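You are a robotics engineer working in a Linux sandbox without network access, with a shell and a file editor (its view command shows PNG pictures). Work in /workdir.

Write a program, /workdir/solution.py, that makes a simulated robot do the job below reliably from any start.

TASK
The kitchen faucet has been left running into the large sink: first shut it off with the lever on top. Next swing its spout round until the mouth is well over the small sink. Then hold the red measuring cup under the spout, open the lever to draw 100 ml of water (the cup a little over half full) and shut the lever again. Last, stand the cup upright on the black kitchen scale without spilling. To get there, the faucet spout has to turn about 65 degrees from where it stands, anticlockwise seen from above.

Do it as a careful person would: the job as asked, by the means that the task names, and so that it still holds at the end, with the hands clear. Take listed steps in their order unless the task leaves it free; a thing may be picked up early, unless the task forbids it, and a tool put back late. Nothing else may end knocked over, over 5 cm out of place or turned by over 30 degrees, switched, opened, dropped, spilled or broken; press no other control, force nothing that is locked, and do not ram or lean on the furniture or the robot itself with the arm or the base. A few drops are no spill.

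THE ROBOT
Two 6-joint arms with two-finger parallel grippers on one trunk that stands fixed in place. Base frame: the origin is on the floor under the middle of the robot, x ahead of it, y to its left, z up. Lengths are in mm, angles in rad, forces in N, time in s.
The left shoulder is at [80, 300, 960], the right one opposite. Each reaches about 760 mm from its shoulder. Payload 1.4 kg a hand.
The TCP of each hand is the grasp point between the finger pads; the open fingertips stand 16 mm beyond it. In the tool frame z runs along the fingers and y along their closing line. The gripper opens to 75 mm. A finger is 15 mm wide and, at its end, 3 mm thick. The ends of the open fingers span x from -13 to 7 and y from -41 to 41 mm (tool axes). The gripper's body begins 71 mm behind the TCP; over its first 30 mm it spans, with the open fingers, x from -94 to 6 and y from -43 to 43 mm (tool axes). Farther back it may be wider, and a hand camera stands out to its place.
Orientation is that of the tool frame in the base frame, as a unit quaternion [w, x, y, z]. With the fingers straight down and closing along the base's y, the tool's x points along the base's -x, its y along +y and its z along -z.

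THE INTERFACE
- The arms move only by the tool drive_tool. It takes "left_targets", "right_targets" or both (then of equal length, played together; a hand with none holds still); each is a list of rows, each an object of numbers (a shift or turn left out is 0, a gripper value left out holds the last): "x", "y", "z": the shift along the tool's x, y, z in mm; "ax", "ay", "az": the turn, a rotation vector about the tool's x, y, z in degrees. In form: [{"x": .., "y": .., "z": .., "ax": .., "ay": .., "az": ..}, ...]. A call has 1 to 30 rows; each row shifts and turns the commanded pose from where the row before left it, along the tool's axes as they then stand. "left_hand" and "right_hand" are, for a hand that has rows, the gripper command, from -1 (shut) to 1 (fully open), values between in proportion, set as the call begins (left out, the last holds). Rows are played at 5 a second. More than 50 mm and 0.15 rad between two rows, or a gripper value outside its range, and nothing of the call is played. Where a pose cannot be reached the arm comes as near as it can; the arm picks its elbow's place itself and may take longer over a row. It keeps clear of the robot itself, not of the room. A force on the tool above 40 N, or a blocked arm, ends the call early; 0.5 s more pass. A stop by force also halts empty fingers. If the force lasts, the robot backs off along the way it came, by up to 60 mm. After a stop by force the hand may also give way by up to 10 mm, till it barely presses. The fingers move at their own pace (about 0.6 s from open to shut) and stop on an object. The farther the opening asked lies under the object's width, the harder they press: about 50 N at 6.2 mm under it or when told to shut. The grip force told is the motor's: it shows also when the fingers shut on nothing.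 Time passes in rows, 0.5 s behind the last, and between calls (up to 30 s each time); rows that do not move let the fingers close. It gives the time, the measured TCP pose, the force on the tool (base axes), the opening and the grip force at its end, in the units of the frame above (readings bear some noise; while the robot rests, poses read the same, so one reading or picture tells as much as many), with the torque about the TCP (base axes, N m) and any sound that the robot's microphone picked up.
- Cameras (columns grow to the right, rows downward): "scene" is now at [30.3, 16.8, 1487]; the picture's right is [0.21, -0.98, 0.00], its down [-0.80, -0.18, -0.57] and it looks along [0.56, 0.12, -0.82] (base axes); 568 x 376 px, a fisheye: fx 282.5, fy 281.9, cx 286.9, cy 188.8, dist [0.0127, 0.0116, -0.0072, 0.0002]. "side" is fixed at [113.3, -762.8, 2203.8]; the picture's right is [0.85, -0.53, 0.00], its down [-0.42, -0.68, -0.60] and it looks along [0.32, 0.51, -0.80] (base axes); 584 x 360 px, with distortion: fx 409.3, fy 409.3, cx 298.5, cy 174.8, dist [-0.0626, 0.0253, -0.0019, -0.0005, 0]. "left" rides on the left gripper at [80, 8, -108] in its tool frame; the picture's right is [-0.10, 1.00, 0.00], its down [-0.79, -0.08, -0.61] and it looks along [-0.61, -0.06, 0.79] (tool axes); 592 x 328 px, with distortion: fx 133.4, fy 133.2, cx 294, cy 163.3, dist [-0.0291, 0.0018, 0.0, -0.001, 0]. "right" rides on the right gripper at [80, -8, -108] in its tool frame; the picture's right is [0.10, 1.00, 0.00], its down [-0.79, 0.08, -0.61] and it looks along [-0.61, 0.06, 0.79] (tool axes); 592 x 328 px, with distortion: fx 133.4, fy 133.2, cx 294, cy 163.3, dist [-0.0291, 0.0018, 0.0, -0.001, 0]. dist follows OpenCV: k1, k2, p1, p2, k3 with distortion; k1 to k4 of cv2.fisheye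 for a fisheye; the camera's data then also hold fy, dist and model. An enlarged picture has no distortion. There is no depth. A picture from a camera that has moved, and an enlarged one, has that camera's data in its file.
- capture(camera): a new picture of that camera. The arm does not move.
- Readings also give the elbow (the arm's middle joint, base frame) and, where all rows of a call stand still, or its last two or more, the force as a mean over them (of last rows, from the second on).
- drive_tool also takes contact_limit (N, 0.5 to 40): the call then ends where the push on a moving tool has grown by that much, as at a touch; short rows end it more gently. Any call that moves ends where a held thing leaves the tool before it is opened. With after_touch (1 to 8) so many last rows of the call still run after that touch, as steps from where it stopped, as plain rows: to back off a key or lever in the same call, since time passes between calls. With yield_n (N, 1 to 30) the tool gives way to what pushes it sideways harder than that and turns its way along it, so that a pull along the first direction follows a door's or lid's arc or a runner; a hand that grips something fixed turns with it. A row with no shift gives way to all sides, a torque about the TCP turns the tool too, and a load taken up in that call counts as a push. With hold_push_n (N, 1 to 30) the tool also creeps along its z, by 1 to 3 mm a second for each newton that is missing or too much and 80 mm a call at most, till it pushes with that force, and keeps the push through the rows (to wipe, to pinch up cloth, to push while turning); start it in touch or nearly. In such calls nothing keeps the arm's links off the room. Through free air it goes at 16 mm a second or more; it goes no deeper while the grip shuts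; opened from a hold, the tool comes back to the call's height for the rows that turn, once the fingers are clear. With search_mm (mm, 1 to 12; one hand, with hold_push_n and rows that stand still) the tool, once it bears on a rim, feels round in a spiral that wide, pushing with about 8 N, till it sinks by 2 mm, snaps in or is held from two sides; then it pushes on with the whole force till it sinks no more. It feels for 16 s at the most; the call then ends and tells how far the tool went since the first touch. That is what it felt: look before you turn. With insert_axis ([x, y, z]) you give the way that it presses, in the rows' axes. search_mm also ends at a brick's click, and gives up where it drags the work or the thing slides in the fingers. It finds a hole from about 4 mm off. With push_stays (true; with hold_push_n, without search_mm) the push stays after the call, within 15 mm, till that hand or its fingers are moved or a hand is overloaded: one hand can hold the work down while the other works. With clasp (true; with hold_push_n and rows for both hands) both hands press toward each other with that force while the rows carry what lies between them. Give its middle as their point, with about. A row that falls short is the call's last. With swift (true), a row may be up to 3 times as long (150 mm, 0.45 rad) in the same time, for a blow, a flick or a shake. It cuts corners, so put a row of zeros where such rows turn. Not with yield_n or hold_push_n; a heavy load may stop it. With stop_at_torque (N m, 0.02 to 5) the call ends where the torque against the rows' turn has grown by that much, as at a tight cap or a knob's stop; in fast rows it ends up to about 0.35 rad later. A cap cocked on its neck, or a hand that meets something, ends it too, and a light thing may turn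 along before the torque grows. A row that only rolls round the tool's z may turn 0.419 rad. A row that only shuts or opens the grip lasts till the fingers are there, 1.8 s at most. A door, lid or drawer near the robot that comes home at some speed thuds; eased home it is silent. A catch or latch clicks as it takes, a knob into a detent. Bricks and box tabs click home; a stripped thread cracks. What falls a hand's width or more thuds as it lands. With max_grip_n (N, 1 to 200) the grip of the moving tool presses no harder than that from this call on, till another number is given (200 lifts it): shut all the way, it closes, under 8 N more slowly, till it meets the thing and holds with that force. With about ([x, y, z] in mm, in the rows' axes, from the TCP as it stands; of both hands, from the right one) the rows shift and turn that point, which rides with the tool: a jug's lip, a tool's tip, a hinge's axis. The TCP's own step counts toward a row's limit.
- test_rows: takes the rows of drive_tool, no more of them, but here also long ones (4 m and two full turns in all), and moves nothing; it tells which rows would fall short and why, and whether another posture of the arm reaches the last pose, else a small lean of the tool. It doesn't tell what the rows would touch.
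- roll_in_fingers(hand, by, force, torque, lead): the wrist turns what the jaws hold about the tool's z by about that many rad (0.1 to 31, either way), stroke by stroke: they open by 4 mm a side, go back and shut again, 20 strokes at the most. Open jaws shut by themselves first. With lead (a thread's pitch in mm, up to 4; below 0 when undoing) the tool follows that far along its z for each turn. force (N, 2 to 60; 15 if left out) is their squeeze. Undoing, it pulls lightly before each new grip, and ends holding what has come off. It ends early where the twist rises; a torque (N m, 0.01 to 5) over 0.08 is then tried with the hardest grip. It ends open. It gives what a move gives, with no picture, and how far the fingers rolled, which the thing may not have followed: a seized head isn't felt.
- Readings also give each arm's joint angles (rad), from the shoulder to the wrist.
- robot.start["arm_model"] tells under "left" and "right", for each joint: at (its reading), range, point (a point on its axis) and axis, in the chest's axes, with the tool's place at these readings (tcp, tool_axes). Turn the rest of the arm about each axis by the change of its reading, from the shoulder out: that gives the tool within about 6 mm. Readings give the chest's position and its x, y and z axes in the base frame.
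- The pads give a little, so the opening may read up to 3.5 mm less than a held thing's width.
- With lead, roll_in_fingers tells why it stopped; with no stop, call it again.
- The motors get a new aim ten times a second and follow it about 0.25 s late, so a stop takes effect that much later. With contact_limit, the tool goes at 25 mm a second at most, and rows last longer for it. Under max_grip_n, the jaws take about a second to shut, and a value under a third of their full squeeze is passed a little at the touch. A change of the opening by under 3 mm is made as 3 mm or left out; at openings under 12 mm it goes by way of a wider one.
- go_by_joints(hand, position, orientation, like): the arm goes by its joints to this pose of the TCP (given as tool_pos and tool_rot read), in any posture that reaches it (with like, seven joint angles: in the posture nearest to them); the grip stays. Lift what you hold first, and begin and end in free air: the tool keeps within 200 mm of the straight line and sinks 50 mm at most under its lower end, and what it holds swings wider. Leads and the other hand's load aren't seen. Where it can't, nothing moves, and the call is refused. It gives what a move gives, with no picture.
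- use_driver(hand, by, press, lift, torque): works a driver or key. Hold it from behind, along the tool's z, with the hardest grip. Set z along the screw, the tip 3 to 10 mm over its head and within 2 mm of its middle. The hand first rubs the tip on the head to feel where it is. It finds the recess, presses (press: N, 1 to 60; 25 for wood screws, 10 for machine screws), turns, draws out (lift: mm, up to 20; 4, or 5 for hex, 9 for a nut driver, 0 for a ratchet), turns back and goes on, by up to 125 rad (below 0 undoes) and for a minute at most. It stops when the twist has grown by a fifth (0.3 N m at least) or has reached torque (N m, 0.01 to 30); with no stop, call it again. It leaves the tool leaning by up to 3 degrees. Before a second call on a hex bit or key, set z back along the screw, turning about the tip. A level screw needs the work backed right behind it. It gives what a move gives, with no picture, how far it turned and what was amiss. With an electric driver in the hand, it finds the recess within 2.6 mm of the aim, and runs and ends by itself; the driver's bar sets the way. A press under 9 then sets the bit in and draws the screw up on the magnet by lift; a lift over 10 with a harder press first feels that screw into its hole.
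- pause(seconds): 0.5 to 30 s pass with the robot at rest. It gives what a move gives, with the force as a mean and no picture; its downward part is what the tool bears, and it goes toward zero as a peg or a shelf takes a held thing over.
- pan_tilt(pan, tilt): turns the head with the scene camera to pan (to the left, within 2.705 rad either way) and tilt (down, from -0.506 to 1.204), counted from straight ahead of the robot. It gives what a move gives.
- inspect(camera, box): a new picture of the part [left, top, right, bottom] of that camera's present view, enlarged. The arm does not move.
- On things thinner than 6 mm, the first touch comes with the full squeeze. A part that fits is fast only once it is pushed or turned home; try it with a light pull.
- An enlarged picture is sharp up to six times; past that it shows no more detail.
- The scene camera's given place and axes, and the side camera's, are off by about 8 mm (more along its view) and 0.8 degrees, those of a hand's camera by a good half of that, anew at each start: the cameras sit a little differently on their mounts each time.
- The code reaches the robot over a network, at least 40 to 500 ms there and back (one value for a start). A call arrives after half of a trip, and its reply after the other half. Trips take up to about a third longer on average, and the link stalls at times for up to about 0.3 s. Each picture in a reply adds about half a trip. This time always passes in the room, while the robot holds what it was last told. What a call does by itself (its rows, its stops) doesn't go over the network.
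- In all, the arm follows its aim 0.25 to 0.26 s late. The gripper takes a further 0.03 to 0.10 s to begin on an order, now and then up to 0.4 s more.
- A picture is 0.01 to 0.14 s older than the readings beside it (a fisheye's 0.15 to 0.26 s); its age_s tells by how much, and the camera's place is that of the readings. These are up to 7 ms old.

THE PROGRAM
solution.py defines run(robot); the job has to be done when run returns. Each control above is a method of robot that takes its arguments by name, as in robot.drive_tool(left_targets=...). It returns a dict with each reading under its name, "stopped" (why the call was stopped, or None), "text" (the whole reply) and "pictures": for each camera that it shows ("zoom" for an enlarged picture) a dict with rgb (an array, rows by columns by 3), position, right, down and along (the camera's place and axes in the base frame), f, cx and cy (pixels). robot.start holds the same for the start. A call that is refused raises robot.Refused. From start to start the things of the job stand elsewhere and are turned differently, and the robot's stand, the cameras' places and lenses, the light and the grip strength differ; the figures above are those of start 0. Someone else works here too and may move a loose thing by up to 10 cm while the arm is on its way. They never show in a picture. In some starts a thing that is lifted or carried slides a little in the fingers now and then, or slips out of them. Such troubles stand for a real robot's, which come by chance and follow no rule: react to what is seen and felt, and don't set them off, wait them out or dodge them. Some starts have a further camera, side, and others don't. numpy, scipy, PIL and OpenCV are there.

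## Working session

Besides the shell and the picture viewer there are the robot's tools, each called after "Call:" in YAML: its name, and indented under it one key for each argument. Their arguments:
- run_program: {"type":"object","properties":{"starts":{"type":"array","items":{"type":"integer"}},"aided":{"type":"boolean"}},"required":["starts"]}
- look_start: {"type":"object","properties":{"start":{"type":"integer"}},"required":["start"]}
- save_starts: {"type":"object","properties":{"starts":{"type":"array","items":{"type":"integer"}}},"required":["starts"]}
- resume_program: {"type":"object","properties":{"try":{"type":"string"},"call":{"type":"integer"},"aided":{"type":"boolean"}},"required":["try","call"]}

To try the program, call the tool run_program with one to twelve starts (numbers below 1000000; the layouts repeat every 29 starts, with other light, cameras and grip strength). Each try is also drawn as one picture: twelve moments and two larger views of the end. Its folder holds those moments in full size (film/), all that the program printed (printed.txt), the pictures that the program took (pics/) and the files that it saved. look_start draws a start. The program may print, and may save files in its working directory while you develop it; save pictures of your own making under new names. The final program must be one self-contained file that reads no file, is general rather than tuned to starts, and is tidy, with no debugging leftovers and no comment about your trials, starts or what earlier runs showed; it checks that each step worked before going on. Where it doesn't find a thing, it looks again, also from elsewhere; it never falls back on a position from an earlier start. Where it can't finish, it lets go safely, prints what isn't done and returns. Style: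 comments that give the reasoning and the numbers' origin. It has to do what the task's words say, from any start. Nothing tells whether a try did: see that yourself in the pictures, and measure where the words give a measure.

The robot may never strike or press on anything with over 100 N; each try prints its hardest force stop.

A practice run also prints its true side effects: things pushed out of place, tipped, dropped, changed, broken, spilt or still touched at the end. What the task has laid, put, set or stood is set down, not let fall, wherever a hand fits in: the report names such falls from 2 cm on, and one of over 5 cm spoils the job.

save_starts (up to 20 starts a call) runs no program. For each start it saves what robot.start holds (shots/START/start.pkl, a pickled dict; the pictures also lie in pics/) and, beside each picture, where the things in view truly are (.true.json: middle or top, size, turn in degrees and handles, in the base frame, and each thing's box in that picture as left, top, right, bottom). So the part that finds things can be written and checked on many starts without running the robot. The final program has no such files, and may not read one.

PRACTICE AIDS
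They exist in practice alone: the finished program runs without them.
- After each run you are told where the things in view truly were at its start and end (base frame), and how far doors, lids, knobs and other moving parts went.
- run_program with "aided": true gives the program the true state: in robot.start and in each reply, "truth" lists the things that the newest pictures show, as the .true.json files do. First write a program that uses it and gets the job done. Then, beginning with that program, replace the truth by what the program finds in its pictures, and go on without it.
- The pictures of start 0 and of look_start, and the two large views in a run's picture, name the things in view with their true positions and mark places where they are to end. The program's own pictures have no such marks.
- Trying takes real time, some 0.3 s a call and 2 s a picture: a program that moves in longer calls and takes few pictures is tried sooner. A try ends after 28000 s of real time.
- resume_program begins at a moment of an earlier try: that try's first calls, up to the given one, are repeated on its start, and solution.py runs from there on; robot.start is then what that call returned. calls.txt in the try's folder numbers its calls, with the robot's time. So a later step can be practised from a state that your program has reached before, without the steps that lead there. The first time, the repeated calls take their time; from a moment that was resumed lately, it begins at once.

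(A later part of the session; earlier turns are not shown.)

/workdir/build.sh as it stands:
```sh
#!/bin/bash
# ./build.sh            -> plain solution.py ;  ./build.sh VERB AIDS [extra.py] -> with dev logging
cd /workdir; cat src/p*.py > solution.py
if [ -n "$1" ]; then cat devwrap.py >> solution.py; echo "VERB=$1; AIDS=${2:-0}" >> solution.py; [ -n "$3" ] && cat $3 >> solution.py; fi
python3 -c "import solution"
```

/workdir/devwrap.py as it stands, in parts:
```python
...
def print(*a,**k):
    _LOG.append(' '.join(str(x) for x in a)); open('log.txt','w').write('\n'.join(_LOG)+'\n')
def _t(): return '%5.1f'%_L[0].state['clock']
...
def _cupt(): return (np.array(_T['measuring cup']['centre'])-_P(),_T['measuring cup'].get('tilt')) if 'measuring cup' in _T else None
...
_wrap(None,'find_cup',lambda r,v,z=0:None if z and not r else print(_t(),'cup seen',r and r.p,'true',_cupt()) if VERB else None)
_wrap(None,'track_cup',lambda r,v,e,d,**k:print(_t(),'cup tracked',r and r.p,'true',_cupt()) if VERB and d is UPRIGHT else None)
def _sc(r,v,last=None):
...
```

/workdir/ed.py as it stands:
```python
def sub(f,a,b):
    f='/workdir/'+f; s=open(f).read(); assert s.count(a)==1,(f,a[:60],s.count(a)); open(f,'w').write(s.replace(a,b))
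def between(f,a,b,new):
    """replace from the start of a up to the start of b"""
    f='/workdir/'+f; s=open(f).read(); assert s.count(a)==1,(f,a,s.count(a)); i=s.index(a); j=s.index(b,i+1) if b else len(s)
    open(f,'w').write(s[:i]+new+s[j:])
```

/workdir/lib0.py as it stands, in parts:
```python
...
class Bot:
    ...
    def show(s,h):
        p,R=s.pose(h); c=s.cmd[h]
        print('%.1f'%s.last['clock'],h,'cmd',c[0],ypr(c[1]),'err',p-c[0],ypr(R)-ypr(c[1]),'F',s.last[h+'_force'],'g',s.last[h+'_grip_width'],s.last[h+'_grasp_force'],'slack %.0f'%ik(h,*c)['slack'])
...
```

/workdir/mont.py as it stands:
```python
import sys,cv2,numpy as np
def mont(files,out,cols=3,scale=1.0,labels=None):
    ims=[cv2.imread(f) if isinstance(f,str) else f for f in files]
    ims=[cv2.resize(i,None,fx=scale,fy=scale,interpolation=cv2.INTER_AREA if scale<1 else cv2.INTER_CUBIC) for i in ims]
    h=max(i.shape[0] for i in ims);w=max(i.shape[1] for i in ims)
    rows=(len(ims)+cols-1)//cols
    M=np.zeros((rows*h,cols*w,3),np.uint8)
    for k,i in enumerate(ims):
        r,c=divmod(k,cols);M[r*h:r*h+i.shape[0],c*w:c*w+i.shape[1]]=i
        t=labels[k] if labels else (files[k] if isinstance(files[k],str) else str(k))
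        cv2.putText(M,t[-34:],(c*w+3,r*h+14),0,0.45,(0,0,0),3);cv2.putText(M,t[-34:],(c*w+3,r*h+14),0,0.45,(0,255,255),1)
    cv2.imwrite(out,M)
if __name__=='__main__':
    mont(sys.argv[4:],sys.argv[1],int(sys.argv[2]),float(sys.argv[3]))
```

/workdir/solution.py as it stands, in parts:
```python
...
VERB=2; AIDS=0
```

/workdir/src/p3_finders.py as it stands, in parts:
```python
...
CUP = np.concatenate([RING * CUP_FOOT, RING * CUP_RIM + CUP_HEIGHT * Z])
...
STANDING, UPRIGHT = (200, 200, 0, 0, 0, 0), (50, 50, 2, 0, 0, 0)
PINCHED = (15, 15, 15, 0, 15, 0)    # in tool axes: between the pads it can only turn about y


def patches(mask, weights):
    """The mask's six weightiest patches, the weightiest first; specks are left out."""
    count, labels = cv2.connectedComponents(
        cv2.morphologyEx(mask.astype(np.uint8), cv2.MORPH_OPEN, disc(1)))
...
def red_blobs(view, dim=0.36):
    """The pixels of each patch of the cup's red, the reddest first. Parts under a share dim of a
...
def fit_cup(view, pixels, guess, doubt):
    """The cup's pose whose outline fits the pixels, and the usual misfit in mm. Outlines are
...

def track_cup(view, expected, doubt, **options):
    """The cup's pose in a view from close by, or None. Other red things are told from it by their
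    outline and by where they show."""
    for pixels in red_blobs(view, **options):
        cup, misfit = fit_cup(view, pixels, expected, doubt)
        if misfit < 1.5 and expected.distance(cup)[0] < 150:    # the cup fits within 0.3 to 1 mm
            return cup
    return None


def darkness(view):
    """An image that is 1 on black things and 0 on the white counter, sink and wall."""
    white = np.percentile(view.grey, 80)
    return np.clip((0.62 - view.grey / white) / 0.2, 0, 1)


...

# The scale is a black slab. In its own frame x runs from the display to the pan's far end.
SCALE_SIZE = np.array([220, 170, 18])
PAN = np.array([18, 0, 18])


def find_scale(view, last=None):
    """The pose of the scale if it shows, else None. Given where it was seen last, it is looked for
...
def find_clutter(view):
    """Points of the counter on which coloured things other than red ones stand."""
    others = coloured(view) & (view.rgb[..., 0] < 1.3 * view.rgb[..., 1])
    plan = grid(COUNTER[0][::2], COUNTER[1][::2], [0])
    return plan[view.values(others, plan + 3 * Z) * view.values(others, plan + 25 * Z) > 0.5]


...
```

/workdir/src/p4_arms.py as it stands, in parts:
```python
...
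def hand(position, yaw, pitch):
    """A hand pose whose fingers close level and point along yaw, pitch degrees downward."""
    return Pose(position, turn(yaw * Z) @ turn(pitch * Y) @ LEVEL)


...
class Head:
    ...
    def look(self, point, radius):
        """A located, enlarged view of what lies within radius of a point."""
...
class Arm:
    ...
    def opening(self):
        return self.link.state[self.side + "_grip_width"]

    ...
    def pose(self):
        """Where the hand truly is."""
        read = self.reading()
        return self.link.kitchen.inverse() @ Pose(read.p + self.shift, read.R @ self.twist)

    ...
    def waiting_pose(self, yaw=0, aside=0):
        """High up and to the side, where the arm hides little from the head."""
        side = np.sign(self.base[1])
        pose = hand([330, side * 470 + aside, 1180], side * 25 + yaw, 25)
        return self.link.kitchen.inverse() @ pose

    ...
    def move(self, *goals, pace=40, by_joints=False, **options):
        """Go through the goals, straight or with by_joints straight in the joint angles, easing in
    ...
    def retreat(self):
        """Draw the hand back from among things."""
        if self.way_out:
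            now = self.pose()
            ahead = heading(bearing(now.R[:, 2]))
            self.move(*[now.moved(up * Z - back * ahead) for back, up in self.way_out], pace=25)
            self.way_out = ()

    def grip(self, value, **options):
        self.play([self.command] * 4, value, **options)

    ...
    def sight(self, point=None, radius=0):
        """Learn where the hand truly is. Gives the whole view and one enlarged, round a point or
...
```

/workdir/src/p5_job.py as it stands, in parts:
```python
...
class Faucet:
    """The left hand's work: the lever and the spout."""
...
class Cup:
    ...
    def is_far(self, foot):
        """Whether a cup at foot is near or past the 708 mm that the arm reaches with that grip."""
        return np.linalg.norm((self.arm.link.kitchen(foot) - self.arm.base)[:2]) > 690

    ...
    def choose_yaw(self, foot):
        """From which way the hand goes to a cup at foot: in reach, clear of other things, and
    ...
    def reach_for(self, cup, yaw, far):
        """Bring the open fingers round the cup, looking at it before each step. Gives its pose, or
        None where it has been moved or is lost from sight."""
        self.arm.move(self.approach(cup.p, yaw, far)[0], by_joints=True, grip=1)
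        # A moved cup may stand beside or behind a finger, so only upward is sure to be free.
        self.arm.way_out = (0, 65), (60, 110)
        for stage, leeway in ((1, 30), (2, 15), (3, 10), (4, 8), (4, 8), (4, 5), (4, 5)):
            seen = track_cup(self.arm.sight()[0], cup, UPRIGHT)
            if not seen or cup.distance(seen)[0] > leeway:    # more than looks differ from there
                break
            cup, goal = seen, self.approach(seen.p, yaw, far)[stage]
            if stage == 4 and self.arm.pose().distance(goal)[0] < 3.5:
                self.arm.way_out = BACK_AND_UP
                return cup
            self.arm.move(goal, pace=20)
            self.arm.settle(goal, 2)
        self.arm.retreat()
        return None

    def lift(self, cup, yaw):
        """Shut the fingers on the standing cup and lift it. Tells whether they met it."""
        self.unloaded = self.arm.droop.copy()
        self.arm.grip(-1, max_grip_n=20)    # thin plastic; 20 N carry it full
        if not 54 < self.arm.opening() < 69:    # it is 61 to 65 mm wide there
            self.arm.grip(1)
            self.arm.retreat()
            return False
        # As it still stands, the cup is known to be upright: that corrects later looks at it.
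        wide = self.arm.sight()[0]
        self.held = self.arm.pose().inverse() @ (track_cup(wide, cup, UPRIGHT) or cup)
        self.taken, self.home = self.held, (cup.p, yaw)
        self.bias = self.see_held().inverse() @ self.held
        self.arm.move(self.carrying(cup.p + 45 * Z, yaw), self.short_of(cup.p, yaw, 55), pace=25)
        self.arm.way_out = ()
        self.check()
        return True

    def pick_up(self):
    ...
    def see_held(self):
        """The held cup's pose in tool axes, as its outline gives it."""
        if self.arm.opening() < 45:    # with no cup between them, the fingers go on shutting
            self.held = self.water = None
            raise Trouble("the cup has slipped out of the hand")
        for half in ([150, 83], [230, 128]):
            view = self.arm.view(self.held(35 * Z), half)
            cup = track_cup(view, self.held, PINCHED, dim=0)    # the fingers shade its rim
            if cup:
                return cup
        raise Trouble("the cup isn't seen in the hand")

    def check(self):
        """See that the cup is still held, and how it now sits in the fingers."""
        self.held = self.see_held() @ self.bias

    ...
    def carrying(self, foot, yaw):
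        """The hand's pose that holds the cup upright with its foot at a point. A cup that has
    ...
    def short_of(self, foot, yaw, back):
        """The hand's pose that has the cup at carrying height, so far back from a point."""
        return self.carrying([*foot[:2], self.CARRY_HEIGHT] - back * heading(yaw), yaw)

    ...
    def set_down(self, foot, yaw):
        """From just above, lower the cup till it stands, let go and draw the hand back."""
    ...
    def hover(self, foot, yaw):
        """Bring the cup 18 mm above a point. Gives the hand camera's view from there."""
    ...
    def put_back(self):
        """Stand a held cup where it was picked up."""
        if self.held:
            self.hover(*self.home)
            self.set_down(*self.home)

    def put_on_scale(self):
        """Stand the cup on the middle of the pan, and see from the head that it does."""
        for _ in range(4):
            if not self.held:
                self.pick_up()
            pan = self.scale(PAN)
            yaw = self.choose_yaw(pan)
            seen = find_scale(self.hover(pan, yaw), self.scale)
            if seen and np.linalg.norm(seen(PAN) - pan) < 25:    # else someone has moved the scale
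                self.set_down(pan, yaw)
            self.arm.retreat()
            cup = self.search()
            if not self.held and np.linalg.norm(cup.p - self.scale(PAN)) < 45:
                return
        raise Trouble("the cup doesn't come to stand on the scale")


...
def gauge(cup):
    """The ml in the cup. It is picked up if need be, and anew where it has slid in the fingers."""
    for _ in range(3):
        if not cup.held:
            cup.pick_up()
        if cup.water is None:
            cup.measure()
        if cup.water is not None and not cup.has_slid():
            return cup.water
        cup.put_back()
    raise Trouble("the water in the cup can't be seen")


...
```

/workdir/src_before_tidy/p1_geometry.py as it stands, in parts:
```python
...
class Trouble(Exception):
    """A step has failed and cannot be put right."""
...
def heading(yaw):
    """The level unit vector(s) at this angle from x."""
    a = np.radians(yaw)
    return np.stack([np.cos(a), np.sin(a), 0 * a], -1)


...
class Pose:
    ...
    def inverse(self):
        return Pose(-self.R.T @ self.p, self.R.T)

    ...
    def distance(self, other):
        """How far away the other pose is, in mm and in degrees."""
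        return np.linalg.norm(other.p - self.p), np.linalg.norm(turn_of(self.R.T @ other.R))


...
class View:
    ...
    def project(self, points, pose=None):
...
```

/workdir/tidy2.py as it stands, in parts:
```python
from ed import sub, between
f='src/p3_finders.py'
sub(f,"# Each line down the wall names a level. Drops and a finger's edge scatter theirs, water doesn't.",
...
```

```bash
cd /workdir && grep -v "drive to" runs/027_start107/log.txt | cut -c1-165 | sed -n 18,44p
```

```text
 90.1 yaw 7 straight 6 clutter 27 [ 103.2 -525.4    0. ]
 94.7 cup tracked [ -53.9 -464.6   -0.7] true (array([ -60., -466.,   39.]), 0)
 97.9 cup tracked [ -57.3 -464.7   -1. ] true (array([ -60., -466.,   39.]), 0)
 99.9 cup tracked [ -57.4 -465.    -0.4] true (array([ -60., -466.,   39.]), 0)
101.8 cup tracked [ -57.3 -465.1   -0.3] true (array([ -60., -466.,   39.]), 0)
104.6 cup tracked [ -58.2 -465.1   -0.2] true (array([ -60., -466.,   39.]), 0)
107.2  grip right -1 62.6
107.2 cup tracked [ -57.9 -464.8   -0.1] true (array([ -59., -465.,   39.]), 0)
111.5  held foot [ -5.7  -0.9 -71.9] axis [11.3  0.6] w 62.6 centre [-114.6 -471.5  102.6] true (array([-114., -471.,  107.]), 3)
114.1  held foot [ -6.2  -1.1 -71.3] axis [10.7  0.6] w 62.6 centre [-206.8 -483.1  131.5] true (array([-207., -481.,  133.]), 0)
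116.9  held foot [ -6.3  -1.1 -71.4] axis [10.9  0.6] w 62.6 centre [-138.4 -474.    95.4] true (array([-140., -473.,   95.]), 1)
120.0  held foot [ -5.7  -1.3 -71.6] axis [10.8  0.6] w 62.6 centre [-137.5 -474.8   55.7] true (array([-139., -476.,   56.]), 1)
125.2  grip right 1 74.5
127.9 set down
put back
130.9 scale seen (array([-183., -630.,    0.]), 0) true [-183. -630.    9.]
130.9 cup seen [-159.6 -471.5   18. ] true (array([-141., -476.,   39.]), 0)
130.9 cup seen [-139.9 -475.3    0. ] true (array([-141., -476.,   39.]), 0)
130.9 yaw 7 straight 6 clutter 91 [  66.9 -510.9    0. ]
135.1 cup tracked [-135.8 -474.8   -1.6] true (array([-141., -476.,   39.]), 0)
137.8 cup tracked [-136.4 -474.3   -1.8] true (array([-141., -476.,   39.]), 0)
140.8 cup tracked [-138.2 -475.    -0.5] true (array([-141., -476.,   39.]), 0)
143.9 cup tracked [-138.  -475.    -0.6] true (array([-141., -476.,   39.]), 0)
148.1 cup tracked [-139.4 -474.8   -0. ] true (array([-141., -476.,   39.]), 0)
150.7  grip right -1 61.0
150.7 cup tracked [-139.  -474.1   -0.2] true (array([-141., -475.,   39.]), 0)
153.8  held foot [ -0.2  -0.2 -54.1] axis [0.5 0.2] w 61.0 centre [-194.  -481.6  122.1] true (array([-196., -482.,  122.]), 1)
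```

```bash
cd /workdir && cat > e12.py <<'EOF'
from ed import sub, between
f='src/p5_job.py'
between(f,"    def search(self):","    def is_far",'''    def looks(self):
        """Views of the counter beside the sinks: from the head, with the arm in several places in
        case it hides something, and then from the empty hand."""
        for yaw, aside in ((0, 0), (-35, -130), (40, 260)):
            self.arm.move(self.arm.waiting_pose(yaw, aside))
            yield self.head.look(np.array([-200, -650, 0]), 480)
        for y in () if self.held else (-520, -700):
            self.arm.move(hand([-430, y, 200], 0, 45), by_joints=True)
            yield self.arm.sight(np.array([-220, y, 0]), 230)[1]

    def search(self):
        """Find the scale, other things on the counter and, unless it is held, the standing cup,
        whose pose is given."""
        scale = None
        for view in self.looks():
            scale = scale or find_scale(view) or self.scale and find_scale(view, self.scale)
            if not scale:
                continue
            self.scale, self.clutter = scale, find_clutter(view)
            cup = find_cup(view, SCALE_SIZE[2])
            if not cup or (np.abs(scale.inverse()(cup.p)) > SCALE_SIZE / 2 - 10)[:2].any():
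                cup = find_cup(view)
            if cup or self.held:
                return cup
        raise Trouble("the red cup isn't found standing" if scale else "the scale isn't found")

''')
EOF
python3 e12.py; cat > x3.py <<'EOF'

_fc=find_cup; _fs=find_scale
def find_cup(view,floor=0): return None if view.pose.p[2]>450 else _fc(view,floor)
def find_scale(view,last=None): return None if view.pose.p[2]>450 else _fs(view,last)
Faucet.shut_off=lambda s:None
Faucet.swing_spout=lambda s:None
def fill(f,c): c.pick_up()
EOF
./build.sh 2 0 x3.py
```

```text
(no output)
```

Call:
run_program:
  starts: [24,20]
  aided: true

```text
start 24: the program ran to its end; ended at 95 s after 83 calls; force stops 0; side effects: none; picture: runs/028_start24/film.png
truly, at the start (base frame, mm): faucet lever middle [739.0, 0.0, 1071.0], turned to 20.0 degrees (shut 0.0, open 32.0); faucet spout middle [643.0, 41.0, 1029.0], turned to -22.0 degrees (shut -22.0, open 62.0); measuring cup middle [394.0, -547.0, 949.0], turned 29.0 degrees; kitchen scale pan top [583.0, -630.0, 928.0], turned -90.0 degrees; sponge middle [735.0, 360.0, 925.0]; sink stopper middle [755.0, -300.0, 924.0], turned 0.0 degrees; kitchen scale middle [565.0, -630.0, 919.0], turned -90.0 degrees; kitchen scale tare button middle [479.0, -685.0, 929.0], slid to -0.0 (shut 0.0, open 2.0); measuring cup middle [765.0, -500.0, 949.0], turned 0.0 degrees; sponge drawer middle [492.0, -665.0, 675.0], slid to 0.0 (shut 0.0, open 390.0)
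truly, at the end (base frame, mm): faucet lever middle [739.0, 0.0, 1071.0], turned to 20.0 degrees (shut 0.0, open 32.0); faucet spout middle [643.0, 41.0, 1029.0], turned to -22.0 degrees (shut -22.0, open 62.0); measuring cup middle [585.0, -631.0, 967.0], turned 32.0 degrees; kitchen scale pan top [583.0, -630.0, 928.0], turned -90.0 degrees; kitchen scale tare button middle [479.0, -685.0, 929.0], slid to -0.0 (shut 0.0, open 2.0); kitchen scale middle [565.0, -630.0, 919.0], turned -90.0 degrees
truly, parts that move: faucet lever turns from 0 (shut) to 32 (open) degrees: 20 at the start, 20 to 20 on the way, 20 at the end; faucet spout turns from -22 (shut) to 62 (open) degrees: -22 at the start, -22 to -22 on the way, -22 at the end; kitchen scale tare button slides from 0 (shut) to 2 (open) mm: -0 at the start, -0 to -0 on the way, -0 at the end; sponge drawer slides from 0 (shut) to 390 (open) mm: 0 at the start, 0 to 0 on the way, 0 at the end; disposal switch turns from 0 (shut) to 36 (open) degrees: -0 at the start, -0 to -0 on the way, -0 at the end
done: the cup stands on the scale with about 0 ml; calls 81  93.1

start 20: the program ran to its end; ended at 109 s after 98 calls; force stops 0; side effects: measure tipped; measure was dropped, not set down; measuring cup was let fall 5 cm into its place; picture: runs/028_start20/film.png
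truly, at the start (base frame, mm): faucet lever middle [839.0, 250.0, 1071.0], turned to 20.0 degrees (shut 0.0, open 32.0); faucet spout middle [743.0, 291.0, 1029.0], turned to -22.0 degrees (shut -22.0, open 62.0); measuring cup middle [726.0, -234.0, 949.0], turned 106.0 degrees; kitchen scale pan top [680.0, -380.0, 928.0], turned -90.0 degrees; kitchen scale tare button middle [576.0, -435.0, 929.0], slid to -0.0 (shut 0.0, open 2.0); kitchen scale middle [662.0, -380.0, 919.0], turned -90.0 degrees; sponge drawer middle [592.0, -415.0, 675.0], slid to 0.0 (shut 0.0, open 390.0)
truly, at the end (base frame, mm): faucet lever middle [839.0, 250.0, 1071.0], turned to 20.0 degrees (shut 0.0, open 32.0); faucet spout middle [743.0, 291.0, 1029.0], turned to -22.0 degrees (shut -22.0, open 62.0); measuring cup middle [793.0, -197.0, 939.0], turned 118.0 degrees; kitchen scale pan top [680.0, -380.0, 928.0], turned -90.0 degrees; kitchen scale middle [662.0, -380.0, 919.0], turned -90.0 degrees; measuring cup middle [874.0, -253.0, 949.0], turned 0.0 degrees; kitchen scale tare button middle [576.0, -435.0, 929.0], slid to -0.0 (shut 0.0, open 2.0); sink stopper middle [855.0, -50.0, 924.0], turned 0.0 degrees; disposal switch middle [948.0, -430.0, 1026.0], turned to -0.0 degrees (shut 0.0, open 36.0)
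truly, parts that move: faucet lever turns from 0 (shut) to 32 (open) degrees: 20 at the start, 20 to 20 on the way, 20 at the end; faucet spout turns from -22 (shut) to 62 (open) degrees: -22 at the start, -22 to -22 on the way, -22 at the end; kitchen scale tare button slides from 0 (shut) to 2 (open) mm: -0 at the start, -0 to -0 on the way, -0 at the end; sponge drawer slides from 0 (shut) to 390 (open) mm: 0 at the start, 0 to 0 on the way, 0 at the end; disposal switch turns from 0 (shut) to 36 (open) degrees: -0 at the start, -0 to -0 on the way, -0 at the end
ble: Bump('the right arm was stopped: stopped in row 13 (right hand): the held thing left the tool; the commanded pose is now the measured one'); trouble: Trouble("the scale isn't found"); trouble: Trouble("the scale isn't found"); trouble: Trouble("the scale isn't found"); trouble: Trouble('the cup has slipped out of the hand'); not done: draw 100 ml and stand the cup on the scale; calls 96 108.8
```

```bash
cd /workdir; cut -c1-175 runs/028_start20/log.txt | sed -n 3,40p; ls runs/028_start20/pics | grep png | tr '\n' ' ' | cut -c1-1000
```

```text
 28.3 scale seen (array([-183., -630.,    0.]), 0) true [-183. -630.    9.]
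 28.3 cup seen [-147.4 -485.6   18. ] true (array([-119., -484.,   39.]), 0)
 28.3 cup seen [-115.1 -482.7    0. ] true (array([-119., -484.,   39.]), 0)
 28.3 yaw 6 straight 6 clutter 0 
 31.5 cup tracked [-113.5 -482.    -1. ] true (array([-119., -484.,   39.]), 0)
 34.0 cup tracked [ -55.3 -498.1   -1.4] true (array([ -64., -499.,   39.]), 0)
 49.5 scale seen (array([-183., -630.,    0.]), 0) true [-183. -630.    9.]
 49.5 cup seen [ -96.3 -502.1   18. ] true (array([ -64., -499.,   39.]), 0)
 49.5 cup seen [ -57.8 -498.     0. ] true (array([ -64., -499.,   39.]), 0)
 49.5 yaw -1 straight 4 clutter 0 
 52.9 cup tracked [ -58.7 -498.    -0.4] true (array([ -64., -499.,   39.]), 0)
 57.5 cup tracked [ -61.  -498.1    0. ] true (array([ -64., -499.,   39.]), 0)
 59.4 cup tracked [ -62.  -498.4    0.2] true (array([ -64., -499.,   39.]), 0)
 61.2 cup tracked [ -60.4 -497.9    0.5] true (array([ -64., -499.,   39.]), 0)
 63.9 cup tracked [ -62.1 -497.8    0.4] true (array([ -64., -499.,   39.]), 0)
 66.3  grip right -1 62.2
 66.3 cup tracked [ -62.1 -497.4    0.4] true (array([ -64., -499.,   39.]), 0)
 71.2 !! stopped in row 13 (right hand): the held thing left the tool; the commanded pose is now the measured one []
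trouble: Bump('the right arm was stopped: stopped in row 13 (right hand): the held thing left the tool; the commanded pose is now the measured one')
trouble: Trouble("the scale isn't found")
trouble: Trouble("the scale isn't found")
trouble: Trouble("the scale isn't found")
trouble: Trouble('the cup has slipped out of the hand')
not done: draw 100 ml and stand the cup on the scale
calls 96 108.8
000_left.png 000_right.png 000_scene.png 000_side.png 009_scene.png 010_left.png 011_zoom.png 012_right.png 013_zoom.png 018_scene.png 019_zoom.png 021_scene.png 022_zoom.png 024_scene.png 025_zoom.png 027_right.png 028_zoom.png 031_right.png 032_zoom.png 034_right.png 035_zoom.png 039_scene.png 040_zoom.png 042_scene.png 043_zoom.png 045_scene.png 046_zoom.png 048_right.png 049_zoom.png 052_right.png 053_zoom.png 057_right.png 058_zoom.png 061_right.png 062_zoom.png 064_right.png 065_zoom.png 067_right.png 068_zoom.png 071_right.png 072_zoom.png 073_right.png 074_zoom.png 079_scene.png 080_zoom.png 082_scene.png 083_zoom.png 085_scene.png 086_zoom.png 088_scene.png 089_zoom.png 091_scene.png 092_zoom.png 094_scene.png 095_zoom.png 097_scene.png 098_zoom.png 100_scene.png 101_zoom.png 103_scene.png 104_zoom.png 106_scene.png 107_zoom.png 
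```

```bash
cd /workdir && r=runs/028_start20/pics; python3 mont.py v/a.png 2 0.9 $r/071_right.png $r/074_zoom.png $r/046_zoom.png $r/080_zoom.png; sed -n '60,72p' runs/028_start20/calls.txt
```

```text
60 63.9 s capture
61 64.0 s inspect
62 66.3 s drive_tool
63 66.4 s capture
64 66.5 s inspect
65 66.8 s capture
66 66.9 s inspect
67 71.2 s drive_tool
68 74.2 s drive_tool
69 77.2 s drive_tool
70 77.3 s capture
71 77.4 s inspect
72 80.3 s drive_tool
```

View /workdir/v/a.png

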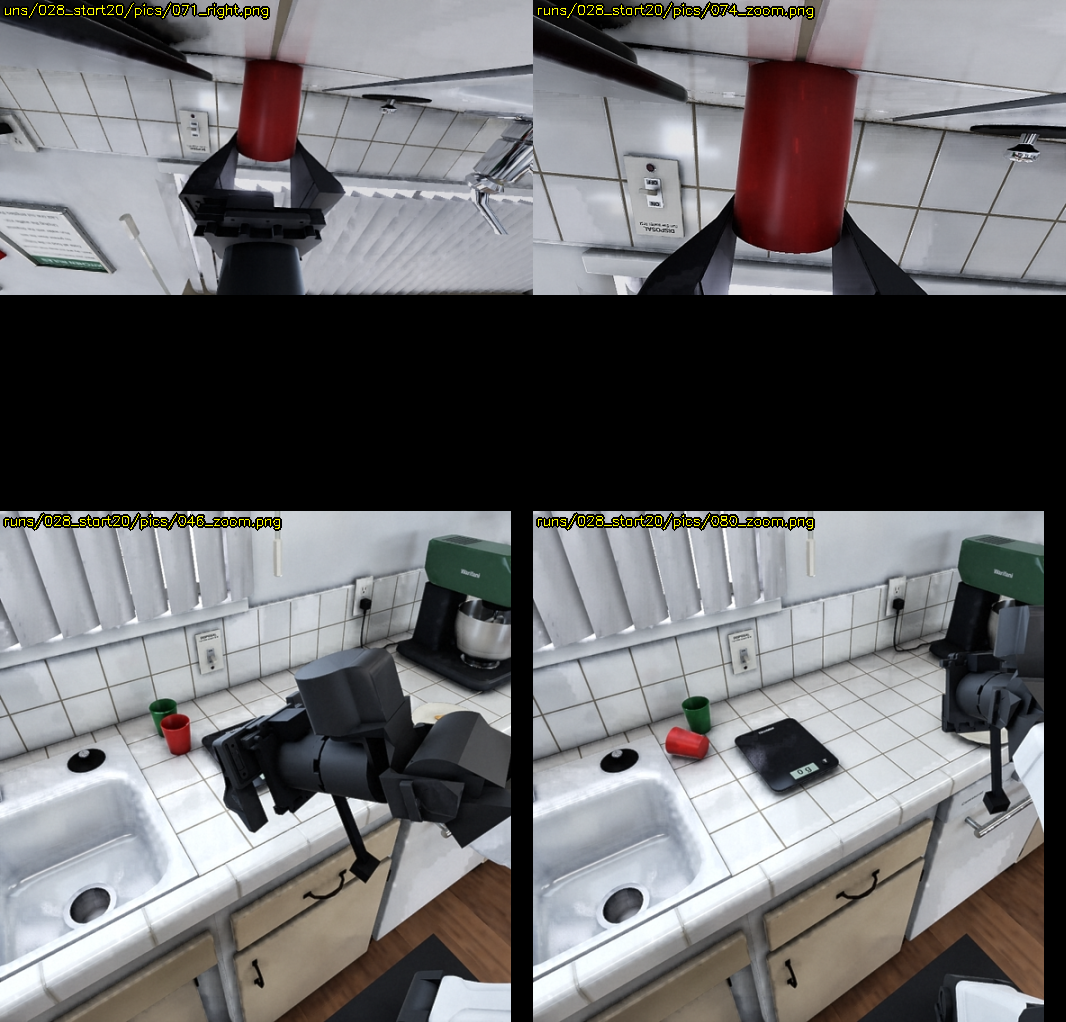

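```bash
cd /workdir && cat > e13.py <<'EOF'
from ed import sub, between
f='src/p5_job.py'
between(f,"    def lift(self, cup, yaw):","        for half in ([150, 83]",'''    def grasp(self, cup, yaw):
        """Shut the fingers on the standing cup. Tells whether they met it."""
        self.unloaded = self.arm.droop.copy()
        self.arm.grip(-1, max_grip_n=20)    # thin plastic; 20 N carry it full
        if not 54 < self.arm.opening() < 69:    # it is 61 to 65 mm wide there
            self.arm.grip(1)
            self.arm.retreat()
            return False
        # As it still stands, the cup is known to be upright: that corrects later looks at it.
        wide = self.arm.sight()[0]
        self.held = self.arm.pose().inverse() @ (track_cup(wide, cup, UPRIGHT) or cup)
        self.taken, self.home = self.held, (cup.p, yaw)
        self.bias = self.see_held().inverse() @ self.held
        return True

    def draw_nearer(self, foot, yaw):
        """Stand the held cup 80 mm back along the hand's way. It stays just clear of the counter,
        because the hold by its rim is weak."""
        self.arm.move(*[self.carrying(foot + 10 * Z - back * heading(yaw), yaw) for back in (8, 80)],
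                      pace=12)
        self.check()
        self.set_down(foot - 80 * heading(yaw), yaw)

    def pick_up(self):
        for _ in range(5):
            cup = self.search()
            yaw, far = self.choose_yaw(cup.p), self.is_far(cup.p)
            cup = self.reach_for(cup, yaw, far)
            if not cup or not self.grasp(cup, yaw):
                continue
            if far:
                self.draw_nearer(cup.p, yaw)
                continue
            self.arm.move(self.carrying(cup.p + 45 * Z, yaw), self.short_of(cup.p, yaw, 55), pace=25)
            self.arm.way_out = ()
            return self.check()
        raise Trouble("the cup can't be gripped")

    def is_held(self):
        if self.held and self.arm.opening() < 45:    # the fingers go on shutting once it is gone
            self.held = self.water = None
        return bool(self.held)

    def see_held(self):
        """The held cup's pose in tool axes, as its outline gives it."""
        if not self.is_held():
            raise Trouble("the cup has slipped out of the hand")
''')
sub(f,'''        if self.held:
            self.hover(*self.home)''','''        if self.is_held():
            self.hover(*self.home)''')
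sub(f,'''            if not self.held:
                self.pick_up()''','''            if not self.is_held():
                self.pick_up()''')
sub(f,'''        if not cup.held:
            cup.pick_up()''','''        if not cup.is_held():
            cup.pick_up()''')
sub(f,'''        self.arm.move(*[self.carrying(foot + 10 * Z - back * heading(yaw), yaw) for back in (8, 80)],
                      pace=12)
''','''        way = [self.carrying(foot + 10 * Z - back * heading(yaw), yaw) for back in (8, 80)]
        self.arm.move(*way, pace=12)
''')
sub(f,'''            self.arm.move(self.carrying(cup.p + 45 * Z, yaw), self.short_of(cup.p, yaw, 55), pace=25)
''','''            raised = self.carrying(cup.p + 45 * Z, yaw)
            self.arm.move(raised, self.short_of(cup.p, yaw, 55), pace=25)
''')
EOF
python3 e13.py; ./build.sh 2 0 x3.py;  cat src/p*.py | awk 'length>100 {print NR": "length": "$0}'; grep -n "held foot\|cup tracked" runs/01[5-7]_start20/log.txt | cut -c1-170 | head -12
```

```text
runs/017_start20/log.txt:25: 69.7 cup tracked [-113.9 -482.2   -1. ] 0.82 true (array([-119., -484.,   39.]), 0)
runs/017_start20/log.txt:27: 73.6 cup tracked [-116.3 -482.6   -1.9] 0.41 true (array([-119., -484.,   39.]), 0)
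runs/017_start20/log.txt:28: 77.2 cup tracked [-117.9 -483.2    0. ] 0.64 true (array([-119., -484.,   39.]), 0)
runs/017_start20/log.txt:30: 79.5 cup tracked [-118.1 -482.1   -0. ] 0.70 true (array([-119., -483.,   39.]), 0)
runs/017_start20/log.txt:31: 82.6  held foot [ -1.6   0.9 -55. ] axis [-0.9 -0.5] w 62.0 fit 0.44 centre [-173.1 -487.5  121.1] true (array([-174., -488.,  121.]), 2)
runs/017_start20/log.txt:32: 85.4  held foot [ -1.6   0.8 -55.1] axis [-0.7 -0.5] w 62.0 fit 0.40 centre [-279.2 -227.   117.2] true (array([-283., -227.,  117.]), 0)
runs/017_start20/log.txt:33: 89.8  held foot [ -1.5   0.9 -55.2] axis [-0.2 -0.5] w 62.0 fit 0.58 centre [-160.7 -151.2   -9.3] true (array([-164., -151.,  -11.]), 13)
runs/017_start20/log.txt:65:122.8  held foot [ -0.8   0.6 -54.9] axis [-1.6 -0.5] w 62.2 fit 0.55 centre [-277.7 -227.4  101.2] true (array([-275., -228.,  100.]), 1)
runs/017_start20/log.txt:66:126.7  held foot [ -3.8   1.1 -55.6] axis [-0.1 -0.5] w 61.0 fit 0.36 centre [-535.9 -354.9  104.3] true (array([-528., -357.,  106.]), 3)
runs/017_start20/log.txt:69:133.4  held foot [  0.1   1.4 -52.9] axis [-5.2 -0.5] w 60.5 fit 0.51 centre [-280.1 -226.   114.4] true (array([-277., -228.,  115.]), 6)
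runs/017_start20/log.txt:70:137.9  held foot [  0.3   1.5 -52.9] axis [-5.7 -0.5] w 60.5 fit 0.67 centre [-163.3 -149.5  -11.7] true (array([-165., -153.,  -15.]), 20)
runs/017_start20/log.txt:76:149.5  held foot [  0.2   1.3 -52.8] axis [-5.9 -0.5] w 60.5 fit 0.45 centre [-275.3 -226.1  104.8] true (array([-273., -226.,  104.]), 0)
```

Call:
run_program:
  starts: [20]
  aided: true

```text
start 20: the program ran to its end; ended at 597 s after 627 calls; force stops 0; side effects: none; picture: runs/029_start20/film.png
truly, at the start (base frame, mm): faucet lever middle [839.0, 250.0, 1071.0], turned to 20.0 degrees (shut 0.0, open 32.0); faucet spout middle [743.0, 291.0, 1029.0], turned to -22.0 degrees (shut -22.0, open 62.0); measuring cup middle [726.0, -234.0, 949.0], turned 106.0 degrees; kitchen scale pan top [680.0, -380.0, 928.0], turned -90.0 degrees; kitchen scale tare button middle [576.0, -435.0, 929.0], slid to -0.0 (shut 0.0, open 2.0); kitchen scale middle [662.0, -380.0, 919.0], turned -90.0 degrees; sponge drawer middle [592.0, -415.0, 675.0], slid to 0.0 (shut 0.0, open 390.0)
truly, at the end (base frame, mm): faucet lever middle [839.0, 250.0, 1071.0], turned to 20.0 degrees (shut 0.0, open 32.0); faucet spout middle [743.0, 291.0, 1029.0], turned to -22.0 degrees (shut -22.0, open 62.0); measuring cup middle [683.0, -383.0, 967.0], turned 93.0 degrees; kitchen scale pan top [680.0, -380.0, 928.0], turned -90.0 degrees; kitchen scale tare button middle [576.0, -435.0, 929.0], slid to -0.0 (shut 0.0, open 2.0); kitchen scale middle [662.0, -380.0, 919.0], turned -90.0 degrees; measuring cup middle [862.0, -250.0, 949.0], turned 0.0 degrees; sponge drawer middle [592.0, -415.0, 675.0], slid to 0.0 (shut 0.0, open 390.0); sink stopper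 middle [855.0, -50.0, 924.0], turned 0.0 degrees
truly, parts that move: faucet lever turns from 0 (shut) to 32 (open) degrees: 20 at the start, 20 to 20 on the way, 20 at the end; faucet spout turns from -22 (shut) to 62 (open) degrees: -22 at the start, -22 to -22 on the way, -22 at the end; kitchen scale tare button slides from 0 (shut) to 2 (open) mm: -0 at the start, -0 to -0 on the way, -0 at the end; sponge drawer slides from 0 (shut) to 390 (open) mm: 0 at the start, 0 to 0 on the way, 0 at the end; disposal switch turns from 0 (shut) to 36 (open) degrees: -0 at the start, -0 to -0 on the way, -0 at the end
trouble: Trouble("the cup can't be gripped"); trouble: Trouble("the cup can't be gripped"); trouble: Trouble("the cup can't be gripped"); trouble: Trouble("the cup can't be gripped"); put back; not done: draw 100 ml and stand the cup on the scale; calls 625 597.1
```

```bash
cd /workdir; cut -c1-160 runs/029_start20/log.txt | sed -n '7,62p' | grep -v "cup tracked \["
```

```text
 43.8  grip right -1 62.5
 46.9  held foot [ -1.3   0.3 -56.4] axis [0.3 0. ] w 62.5 centre [-170.9 -489.4  122.7] true (array([-171., -490.,  121.]), 1)
 48.4 yaw -7 straight -7 clutter 0 
 50.4  held foot [ -0.8   0.5 -56.1] axis [-1.5  0. ] w 62.5 centre [-236.8 -621.3  131. ] true (array([-235., -623.,  130.]), 1)
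 53.4  held foot [ -0.8   0.5 -56.2] axis [-1.3  0. ] w 62.5 centre [-165.7 -631.2  114.1] true (array([-166., -633.,  115.]), 1)
 55.2  held foot [ -1.6   0.4 -56.7] axis [0.8 0. ] w 62.5 centre [-164.4 -630.8   77. ] true (array([-166., -632.,   77.]), 2)
 55.2 scale seen (array([-175., -630.,    0.]), 0) true [-183. -630.    9.]
 61.3  grip right 1 75.0
 63.9 set down
 76.0 scale seen (array([-195., -630.,    0.]), 180) true [-183. -630.    9.]
 76.0 cup seen [-160.2 -631.9   18. ] true (array([-162., -633.,   57.]), 0)
 88.6 scale seen (array([-195., -630.,    0.]), 180) true [-183. -630.    9.]
 88.6 cup seen [-157.7 -632.7   18. ] true (array([-162., -633.,   57.]), 0)
 88.6 yaw -8 straight -7 clutter 99 [  66.5 -495.8    0. ]
115.2 scale seen (array([-195., -630.,    0.]), 180) true [-183. -630.    9.]
115.2 cup seen [-157.8 -632.5   18. ] true (array([-162., -633.,   57.]), 0)
115.2 yaw -8 straight -7 clutter 97 [  67.8 -495.7    0. ]
141.8 scale seen (array([-195., -630.,    0.]), 180) true [-183. -630.    9.]
141.8 cup seen [-157.8 -632.1   18. ] true (array([-162., -633.,   57.]), 0)
141.8 yaw -8 straight -7 clutter 100 [  65.8 -495.8    0. ]
166.8 scale seen (array([-195., -630.,    0.]), 180) true [-183. -630.    9.]
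166.8 cup seen [-158.7 -632.4   18. ] true (array([-162., -633.,   57.]), 0)
166.8 yaw -8 straight -7 clutter 96 [  67.7 -495.8    0. ]
193.4 scale seen (array([-195., -630.,    0.]), 180) true [-183. -630.    9.]
193.4 cup seen [-156.4 -633.3   18. ] true (array([-162., -633.,   57.]), 0)
193.4 yaw -8 straight -7 clutter 94 [  69.  -495.6    0. ]
trouble: Trouble("the cup can't be gripped")
217.9 scale seen (array([-195., -630.,    0.]), 180) true [-183. -630.    9.]
217.9 cup seen [-155.6 -633.    18. ] true (array([-162., -633.,   57.]), 0)
217.9 yaw -8 straight -7 clutter 98 [  67.1 -495.7    0. ]
```

```bash
cd /workdir && cut -c1-160 runs/029_start20/log.txt | sed -n '22,36p'; awk '$2>88 && $2<106' runs/029_start20/calls.txt | tr '\n' ';'; echo; ls runs/029_start20/pics | grep png | sed -n '48,72p' | tr '\n' ' '
```

```text
 76.0 scale seen (array([-195., -630.,    0.]), 180) true [-183. -630.    9.]
 76.0 cup seen [-160.2 -631.9   18. ] true (array([-162., -633.,   57.]), 0)
 88.6 scale seen (array([-195., -630.,    0.]), 180) true [-183. -630.    9.]
 88.6 cup seen [-157.7 -632.7   18. ] true (array([-162., -633.,   57.]), 0)
 88.6 yaw -8 straight -7 clutter 99 [  66.5 -495.8    0. ]
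 91.6 cup tracked [-156.6 -633.1   18.1] true (array([-162., -633.,   57.]), 0)
 95.9 cup tracked [-156.8 -632.6   16.3] true (array([-162., -633.,   57.]), 0)
 98.8 cup tracked [-160.2 -631.6   17.6] true (array([-162., -633.,   57.]), 0)
100.7 cup tracked [-178.1 -632.7   12.1] true (array([-162., -633.,   57.]), 0)
115.2 scale seen (array([-195., -630.,    0.]), 180) true [-183. -630.    9.]
115.2 cup seen [-157.8 -632.5   18. ] true (array([-162., -633.,   57.]), 0)
115.2 yaw -8 straight -7 clutter 97 [  67.8 -495.7    0. ]
118.2 cup tracked [-156.6 -632.5   17.3] true (array([-162., -633.,   57.]), 0)
122.5 cup tracked [-157.7 -632.4   17.1] true (array([-162., -633.,   57.]), 0)
124.4 cup tracked [-161.6 -631.4   17.6] true (array([-162., -633.,   57.]), 0)
90 88.6 s drive_tool;91 88.7 s capture;92 88.8 s inspect;93 91.6 s drive_tool;94 91.7 s capture;95 91.8 s inspect;96 94.0 s drive_tool;97 94.9 s drive_tool;98 95.9 s drive_tool;99 96.0 s capture;100 96.1 s inspect;101 97.8 s drive_tool;102 98.8 s drive_tool;103 98.9 s capture;104 99.0 s inspect;105 100.7 s drive_tool;106 100.7 s capture;107 100.8 s inspect;108 103.3 s drive_tool;109 105.9 s drive_tool;
083_scene.png 084_zoom.png 086_scene.png 087_zoom.png 089_right.png 090_zoom.png 093_scene.png 094_zoom.png 096_scene.png 097_zoom.png 099_scene.png 100_zoom.png 102_right.png 103_zoom.png 106_right.png 107_zoom.png 111_right.png 112_zoom.png 116_right.png 117_zoom.png 119_right.png 120_zoom.png 124_scene.png 125_zoom.png 127_scene.png 
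```

```bash
cd /workdir && r=runs/029_start20/pics; python3 - <<'EOF'
import cv2,numpy as np
im=cv2.imread('runs/029_start20/pics/119_right.png')
cv2.imwrite('v/a.png',cv2.resize(im[:220,180:420],None,fx=2.5,fy=2.5,interpolation=cv2.INTER_CUBIC))
print(im[10:170:6,303,::-1].tolist())
EOF
```

```text
[[115, 130, 127], [118, 132, 128], [117, 132, 129], [121, 135, 132], [2, 0, 0], [47, 53, 52], [9, 2, 3], [14, 3, 5], [15, 3, 4], [19, 3, 5], [23, 5, 6], [21, 2, 3], [28, 4, 5], [30, 4, 4], [23, 0, 0], [34, 1, 2], [41, 2, 1], [47, 3, 3], [53, 4, 5], [58, 6, 7], [64, 7, 7], [69, 8, 9], [79, 12, 12], [81, 14, 16], [77, 13, 14], [71, 12, 14], [67, 10, 12]]
```

View /workdir/v/a.png

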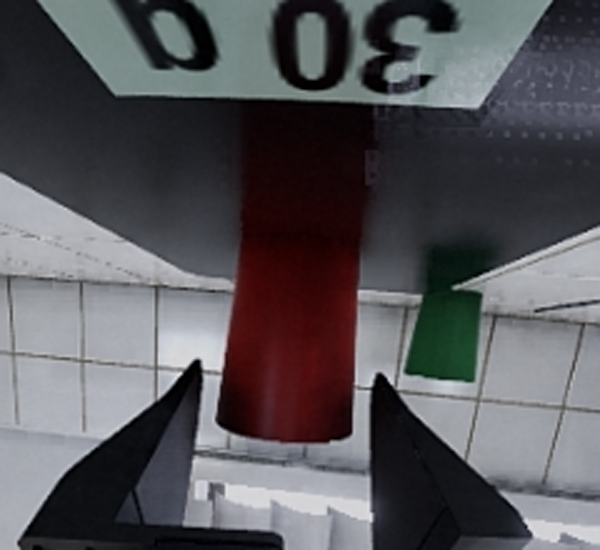

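```bash
cd /workdir && cat > e14.py <<'EOF'
from ed import sub, between
f='src/p3_finders.py'
between(f,"def track_cup(view, expected, doubt, **options):","def darkness(view):",'''def match_cup(view, blobs, expected, doubt):
    """The cup's pose in a view from close by, or None. The blobs of other red things are told from
    its own by their outline and by where they show."""
    for pixels in blobs:
        cup, misfit = fit_cup(view, pixels, expected, doubt)
        if misfit < 1.5 and expected.distance(cup)[0] < 150:    # the cup fits within 0.3 to 1 mm
            return cup
    return None


def is_on_scale(cup):
    return cup.p[2] > SCALE_SIZE[2] / 2


def track_cup(view, expected):
    """The standing cup's pose in a hand camera's view, or None."""
    blobs = red_blobs(view)
    if is_on_scale(expected):
        # From low down, the mirror image is as bright as the cup's foot, so it is cut off there.
        down = view.project(expected.p - Z) - view.project(expected.p)
        foot = (view.project(expected(CUP)) @ down).max()
        blobs = [part for blob in blobs if len(part := blob[blob @ down < foot]) > 30]
    return match_cup(view, blobs, expected, UPRIGHT)


''')
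sub(f,'''# The scale is a black slab. In its own frame x runs from the display to the pan's far end.
SCALE_SIZE = np.array([220, 170, 18])
PAN = np.array([18, 0, 18])


''','')
sub(f,'''between the pads it can only turn about y
''','''between the pads it can only turn about y

# The scale is a black slab. In its own frame x runs from the display to the pan's far end.
SCALE_SIZE = np.array([220, 170, 18])
PAN = np.array([18, 0, 18])
''')
f='src/p5_job.py'
sub(f,"track_cup(self.arm.sight()[0], cup, UPRIGHT)","track_cup(self.arm.sight()[0], cup)")
sub(f,"track_cup(wide, cup, UPRIGHT)","track_cup(wide, cup)")
sub(f,"""        self.bias = self.see_held().inverse() @ self.held
""","""        if not is_on_scale(cup):    # there its mirror image would spoil the outline
            self.bias = self.see_held().inverse() @ self.held
""")
sub(f,"""            cup = track_cup(view, self.held, PINCHED, dim=0)    # the fingers shade its rim
""","""            blobs = red_blobs(view, dim=0)    # the fingers shade its rim
            cup = match_cup(view, blobs, self.held, PINCHED)
""")
sub(f,"""            if not self.held and np.linalg.norm(cup.p - self.scale(PAN)) < 45:
""","""            if not self.held and is_on_scale(cup) and cup.distance(self.scale)[0] < 50:
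""")
sub('devwrap.py',"""lambda r,v,e,d,**k:print(_t(),'cup tracked',r and r.p,'true',_cupt()) if VERB and d is UPRIGHT else None)""","""lambda r,v,e:print(_t(),'cup tracked',r and r.p,'true',_cupt()) if VERB else None)""")
EOF
python3 e14.py; cat > x4.py <<'EOF'

Faucet.shut_off=lambda s:None
Faucet.swing_spout=lambda s:None
def fill(f,c): c.pick_up(); c.put_on_scale(); c.pick_up()
EOF
./build.sh 2 0 x4.py; cat src/p*.py | awk 'length>100 {print NR": "length": "$0}'
```

```text
(no output)
```

Call:
run_program:
  starts: [20,136]
  aided: true

```text
start 20: the program ran to its end; ended at 118 s after 132 calls; force stops 0; side effects: none; picture: runs/030_start20/film.png
truly, at the start (base frame, mm): faucet lever middle [839.0, 250.0, 1071.0], turned to 20.0 degrees (shut 0.0, open 32.0); faucet spout middle [743.0, 291.0, 1029.0], turned to -22.0 degrees (shut -22.0, open 62.0); measuring cup middle [726.0, -234.0, 949.0], turned 106.0 degrees; kitchen scale pan top [680.0, -380.0, 928.0], turned -90.0 degrees; kitchen scale tare button middle [576.0, -435.0, 929.0], slid to -0.0 (shut 0.0, open 2.0); kitchen scale middle [662.0, -380.0, 919.0], turned -90.0 degrees; sponge drawer middle [592.0, -415.0, 675.0], slid to 0.0 (shut 0.0, open 390.0)
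truly, at the end (base frame, mm): faucet lever middle [839.0, 250.0, 1071.0], turned to 20.0 degrees (shut 0.0, open 32.0); faucet spout middle [743.0, 291.0, 1029.0], turned to -22.0 degrees (shut -22.0, open 62.0); measuring cup middle [673.0, -383.0, 967.0], turned 92.0 degrees; kitchen scale pan top [680.0, -380.0, 928.0], turned -90.0 degrees; kitchen scale tare button middle [576.0, -435.0, 929.0], slid to -0.0 (shut 0.0, open 2.0); kitchen scale middle [662.0, -380.0, 919.0], turned -90.0 degrees
truly, parts that move: faucet lever turns from 0 (shut) to 32 (open) degrees: 20 at the start, 20 to 20 on the way, 20 at the end; faucet spout turns from -22 (shut) to 62 (open) degrees: -22 at the start, -22 to -22 on the way, -22 at the end; kitchen scale tare button slides from 0 (shut) to 2 (open) mm: -0 at the start, -0 to -0 on the way, -0 at the end; sponge drawer slides from 0 (shut) to 390 (open) mm: 0 at the start, 0 to 0 on the way, 0 at the end; disposal switch turns from 0 (shut) to 36 (open) degrees: -0 at the start, -0 to -0 on the way, -0 at the end
done: the cup stands on the scale with about 0 ml; calls 130 116.7

start 136: the program ran to its end; ended at 204 s after 220 calls; force stops 0; side effects: none; picture: runs/030_start136/film.png
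truly, at the start (base frame, mm): faucet lever middle [839.0, 250.0, 1071.0], turned to 20.0 degrees (shut 0.0, open 32.0); faucet spout middle [743.0, 291.0, 1029.0], turned to -22.0 degrees (shut -22.0, open 62.0); measuring cup middle [726.0, -234.0, 949.0], turned 106.0 degrees; kitchen scale pan top [680.0, -380.0, 928.0], turned -90.0 degrees; kitchen scale tare button middle [576.0, -435.0, 929.0], slid to -0.0 (shut 0.0, open 2.0); kitchen scale middle [662.0, -380.0, 919.0], turned -90.0 degrees; sponge drawer middle [592.0, -415.0, 675.0], slid to 0.0 (shut 0.0, open 390.0)
truly, at the end (base frame, mm): faucet lever middle [839.0, 250.0, 1071.0], turned to 20.0 degrees (shut 0.0, open 32.0); faucet spout middle [743.0, 291.0, 1029.0], turned to -22.0 degrees (shut -22.0, open 62.0); measuring cup middle [677.0, -383.0, 967.0], turned 93.0 degrees; kitchen scale pan top [680.0, -380.0, 928.0], turned -90.0 degrees; kitchen scale tare button middle [576.0, -435.0, 929.0], slid to -0.0 (shut 0.0, open 2.0); kitchen scale middle [662.0, -380.0, 919.0], turned -90.0 degrees
truly, parts that move: faucet lever turns from 0 (shut) to 32 (open) degrees: 20 at the start, 20 to 20 on the way, 20 at the end; faucet spout turns from -22 (shut) to 62 (open) degrees: -22 at the start, -22 to -22 on the way, -22 at the end; kitchen scale tare button slides from 0 (shut) to 2 (open) mm: -0 at the start, -0 to -0 on the way, -0 at the end; sponge drawer slides from 0 (shut) to 390 (open) mm: 0 at the start, 0 to 0 on the way, 0 at the end; disposal switch turns from 0 (shut) to 36 (open) degrees: -0 at the start, -0 to -0 on the way, -0 at the end
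done: the cup stands on the scale with about 0 ml; calls 218 203.0
```

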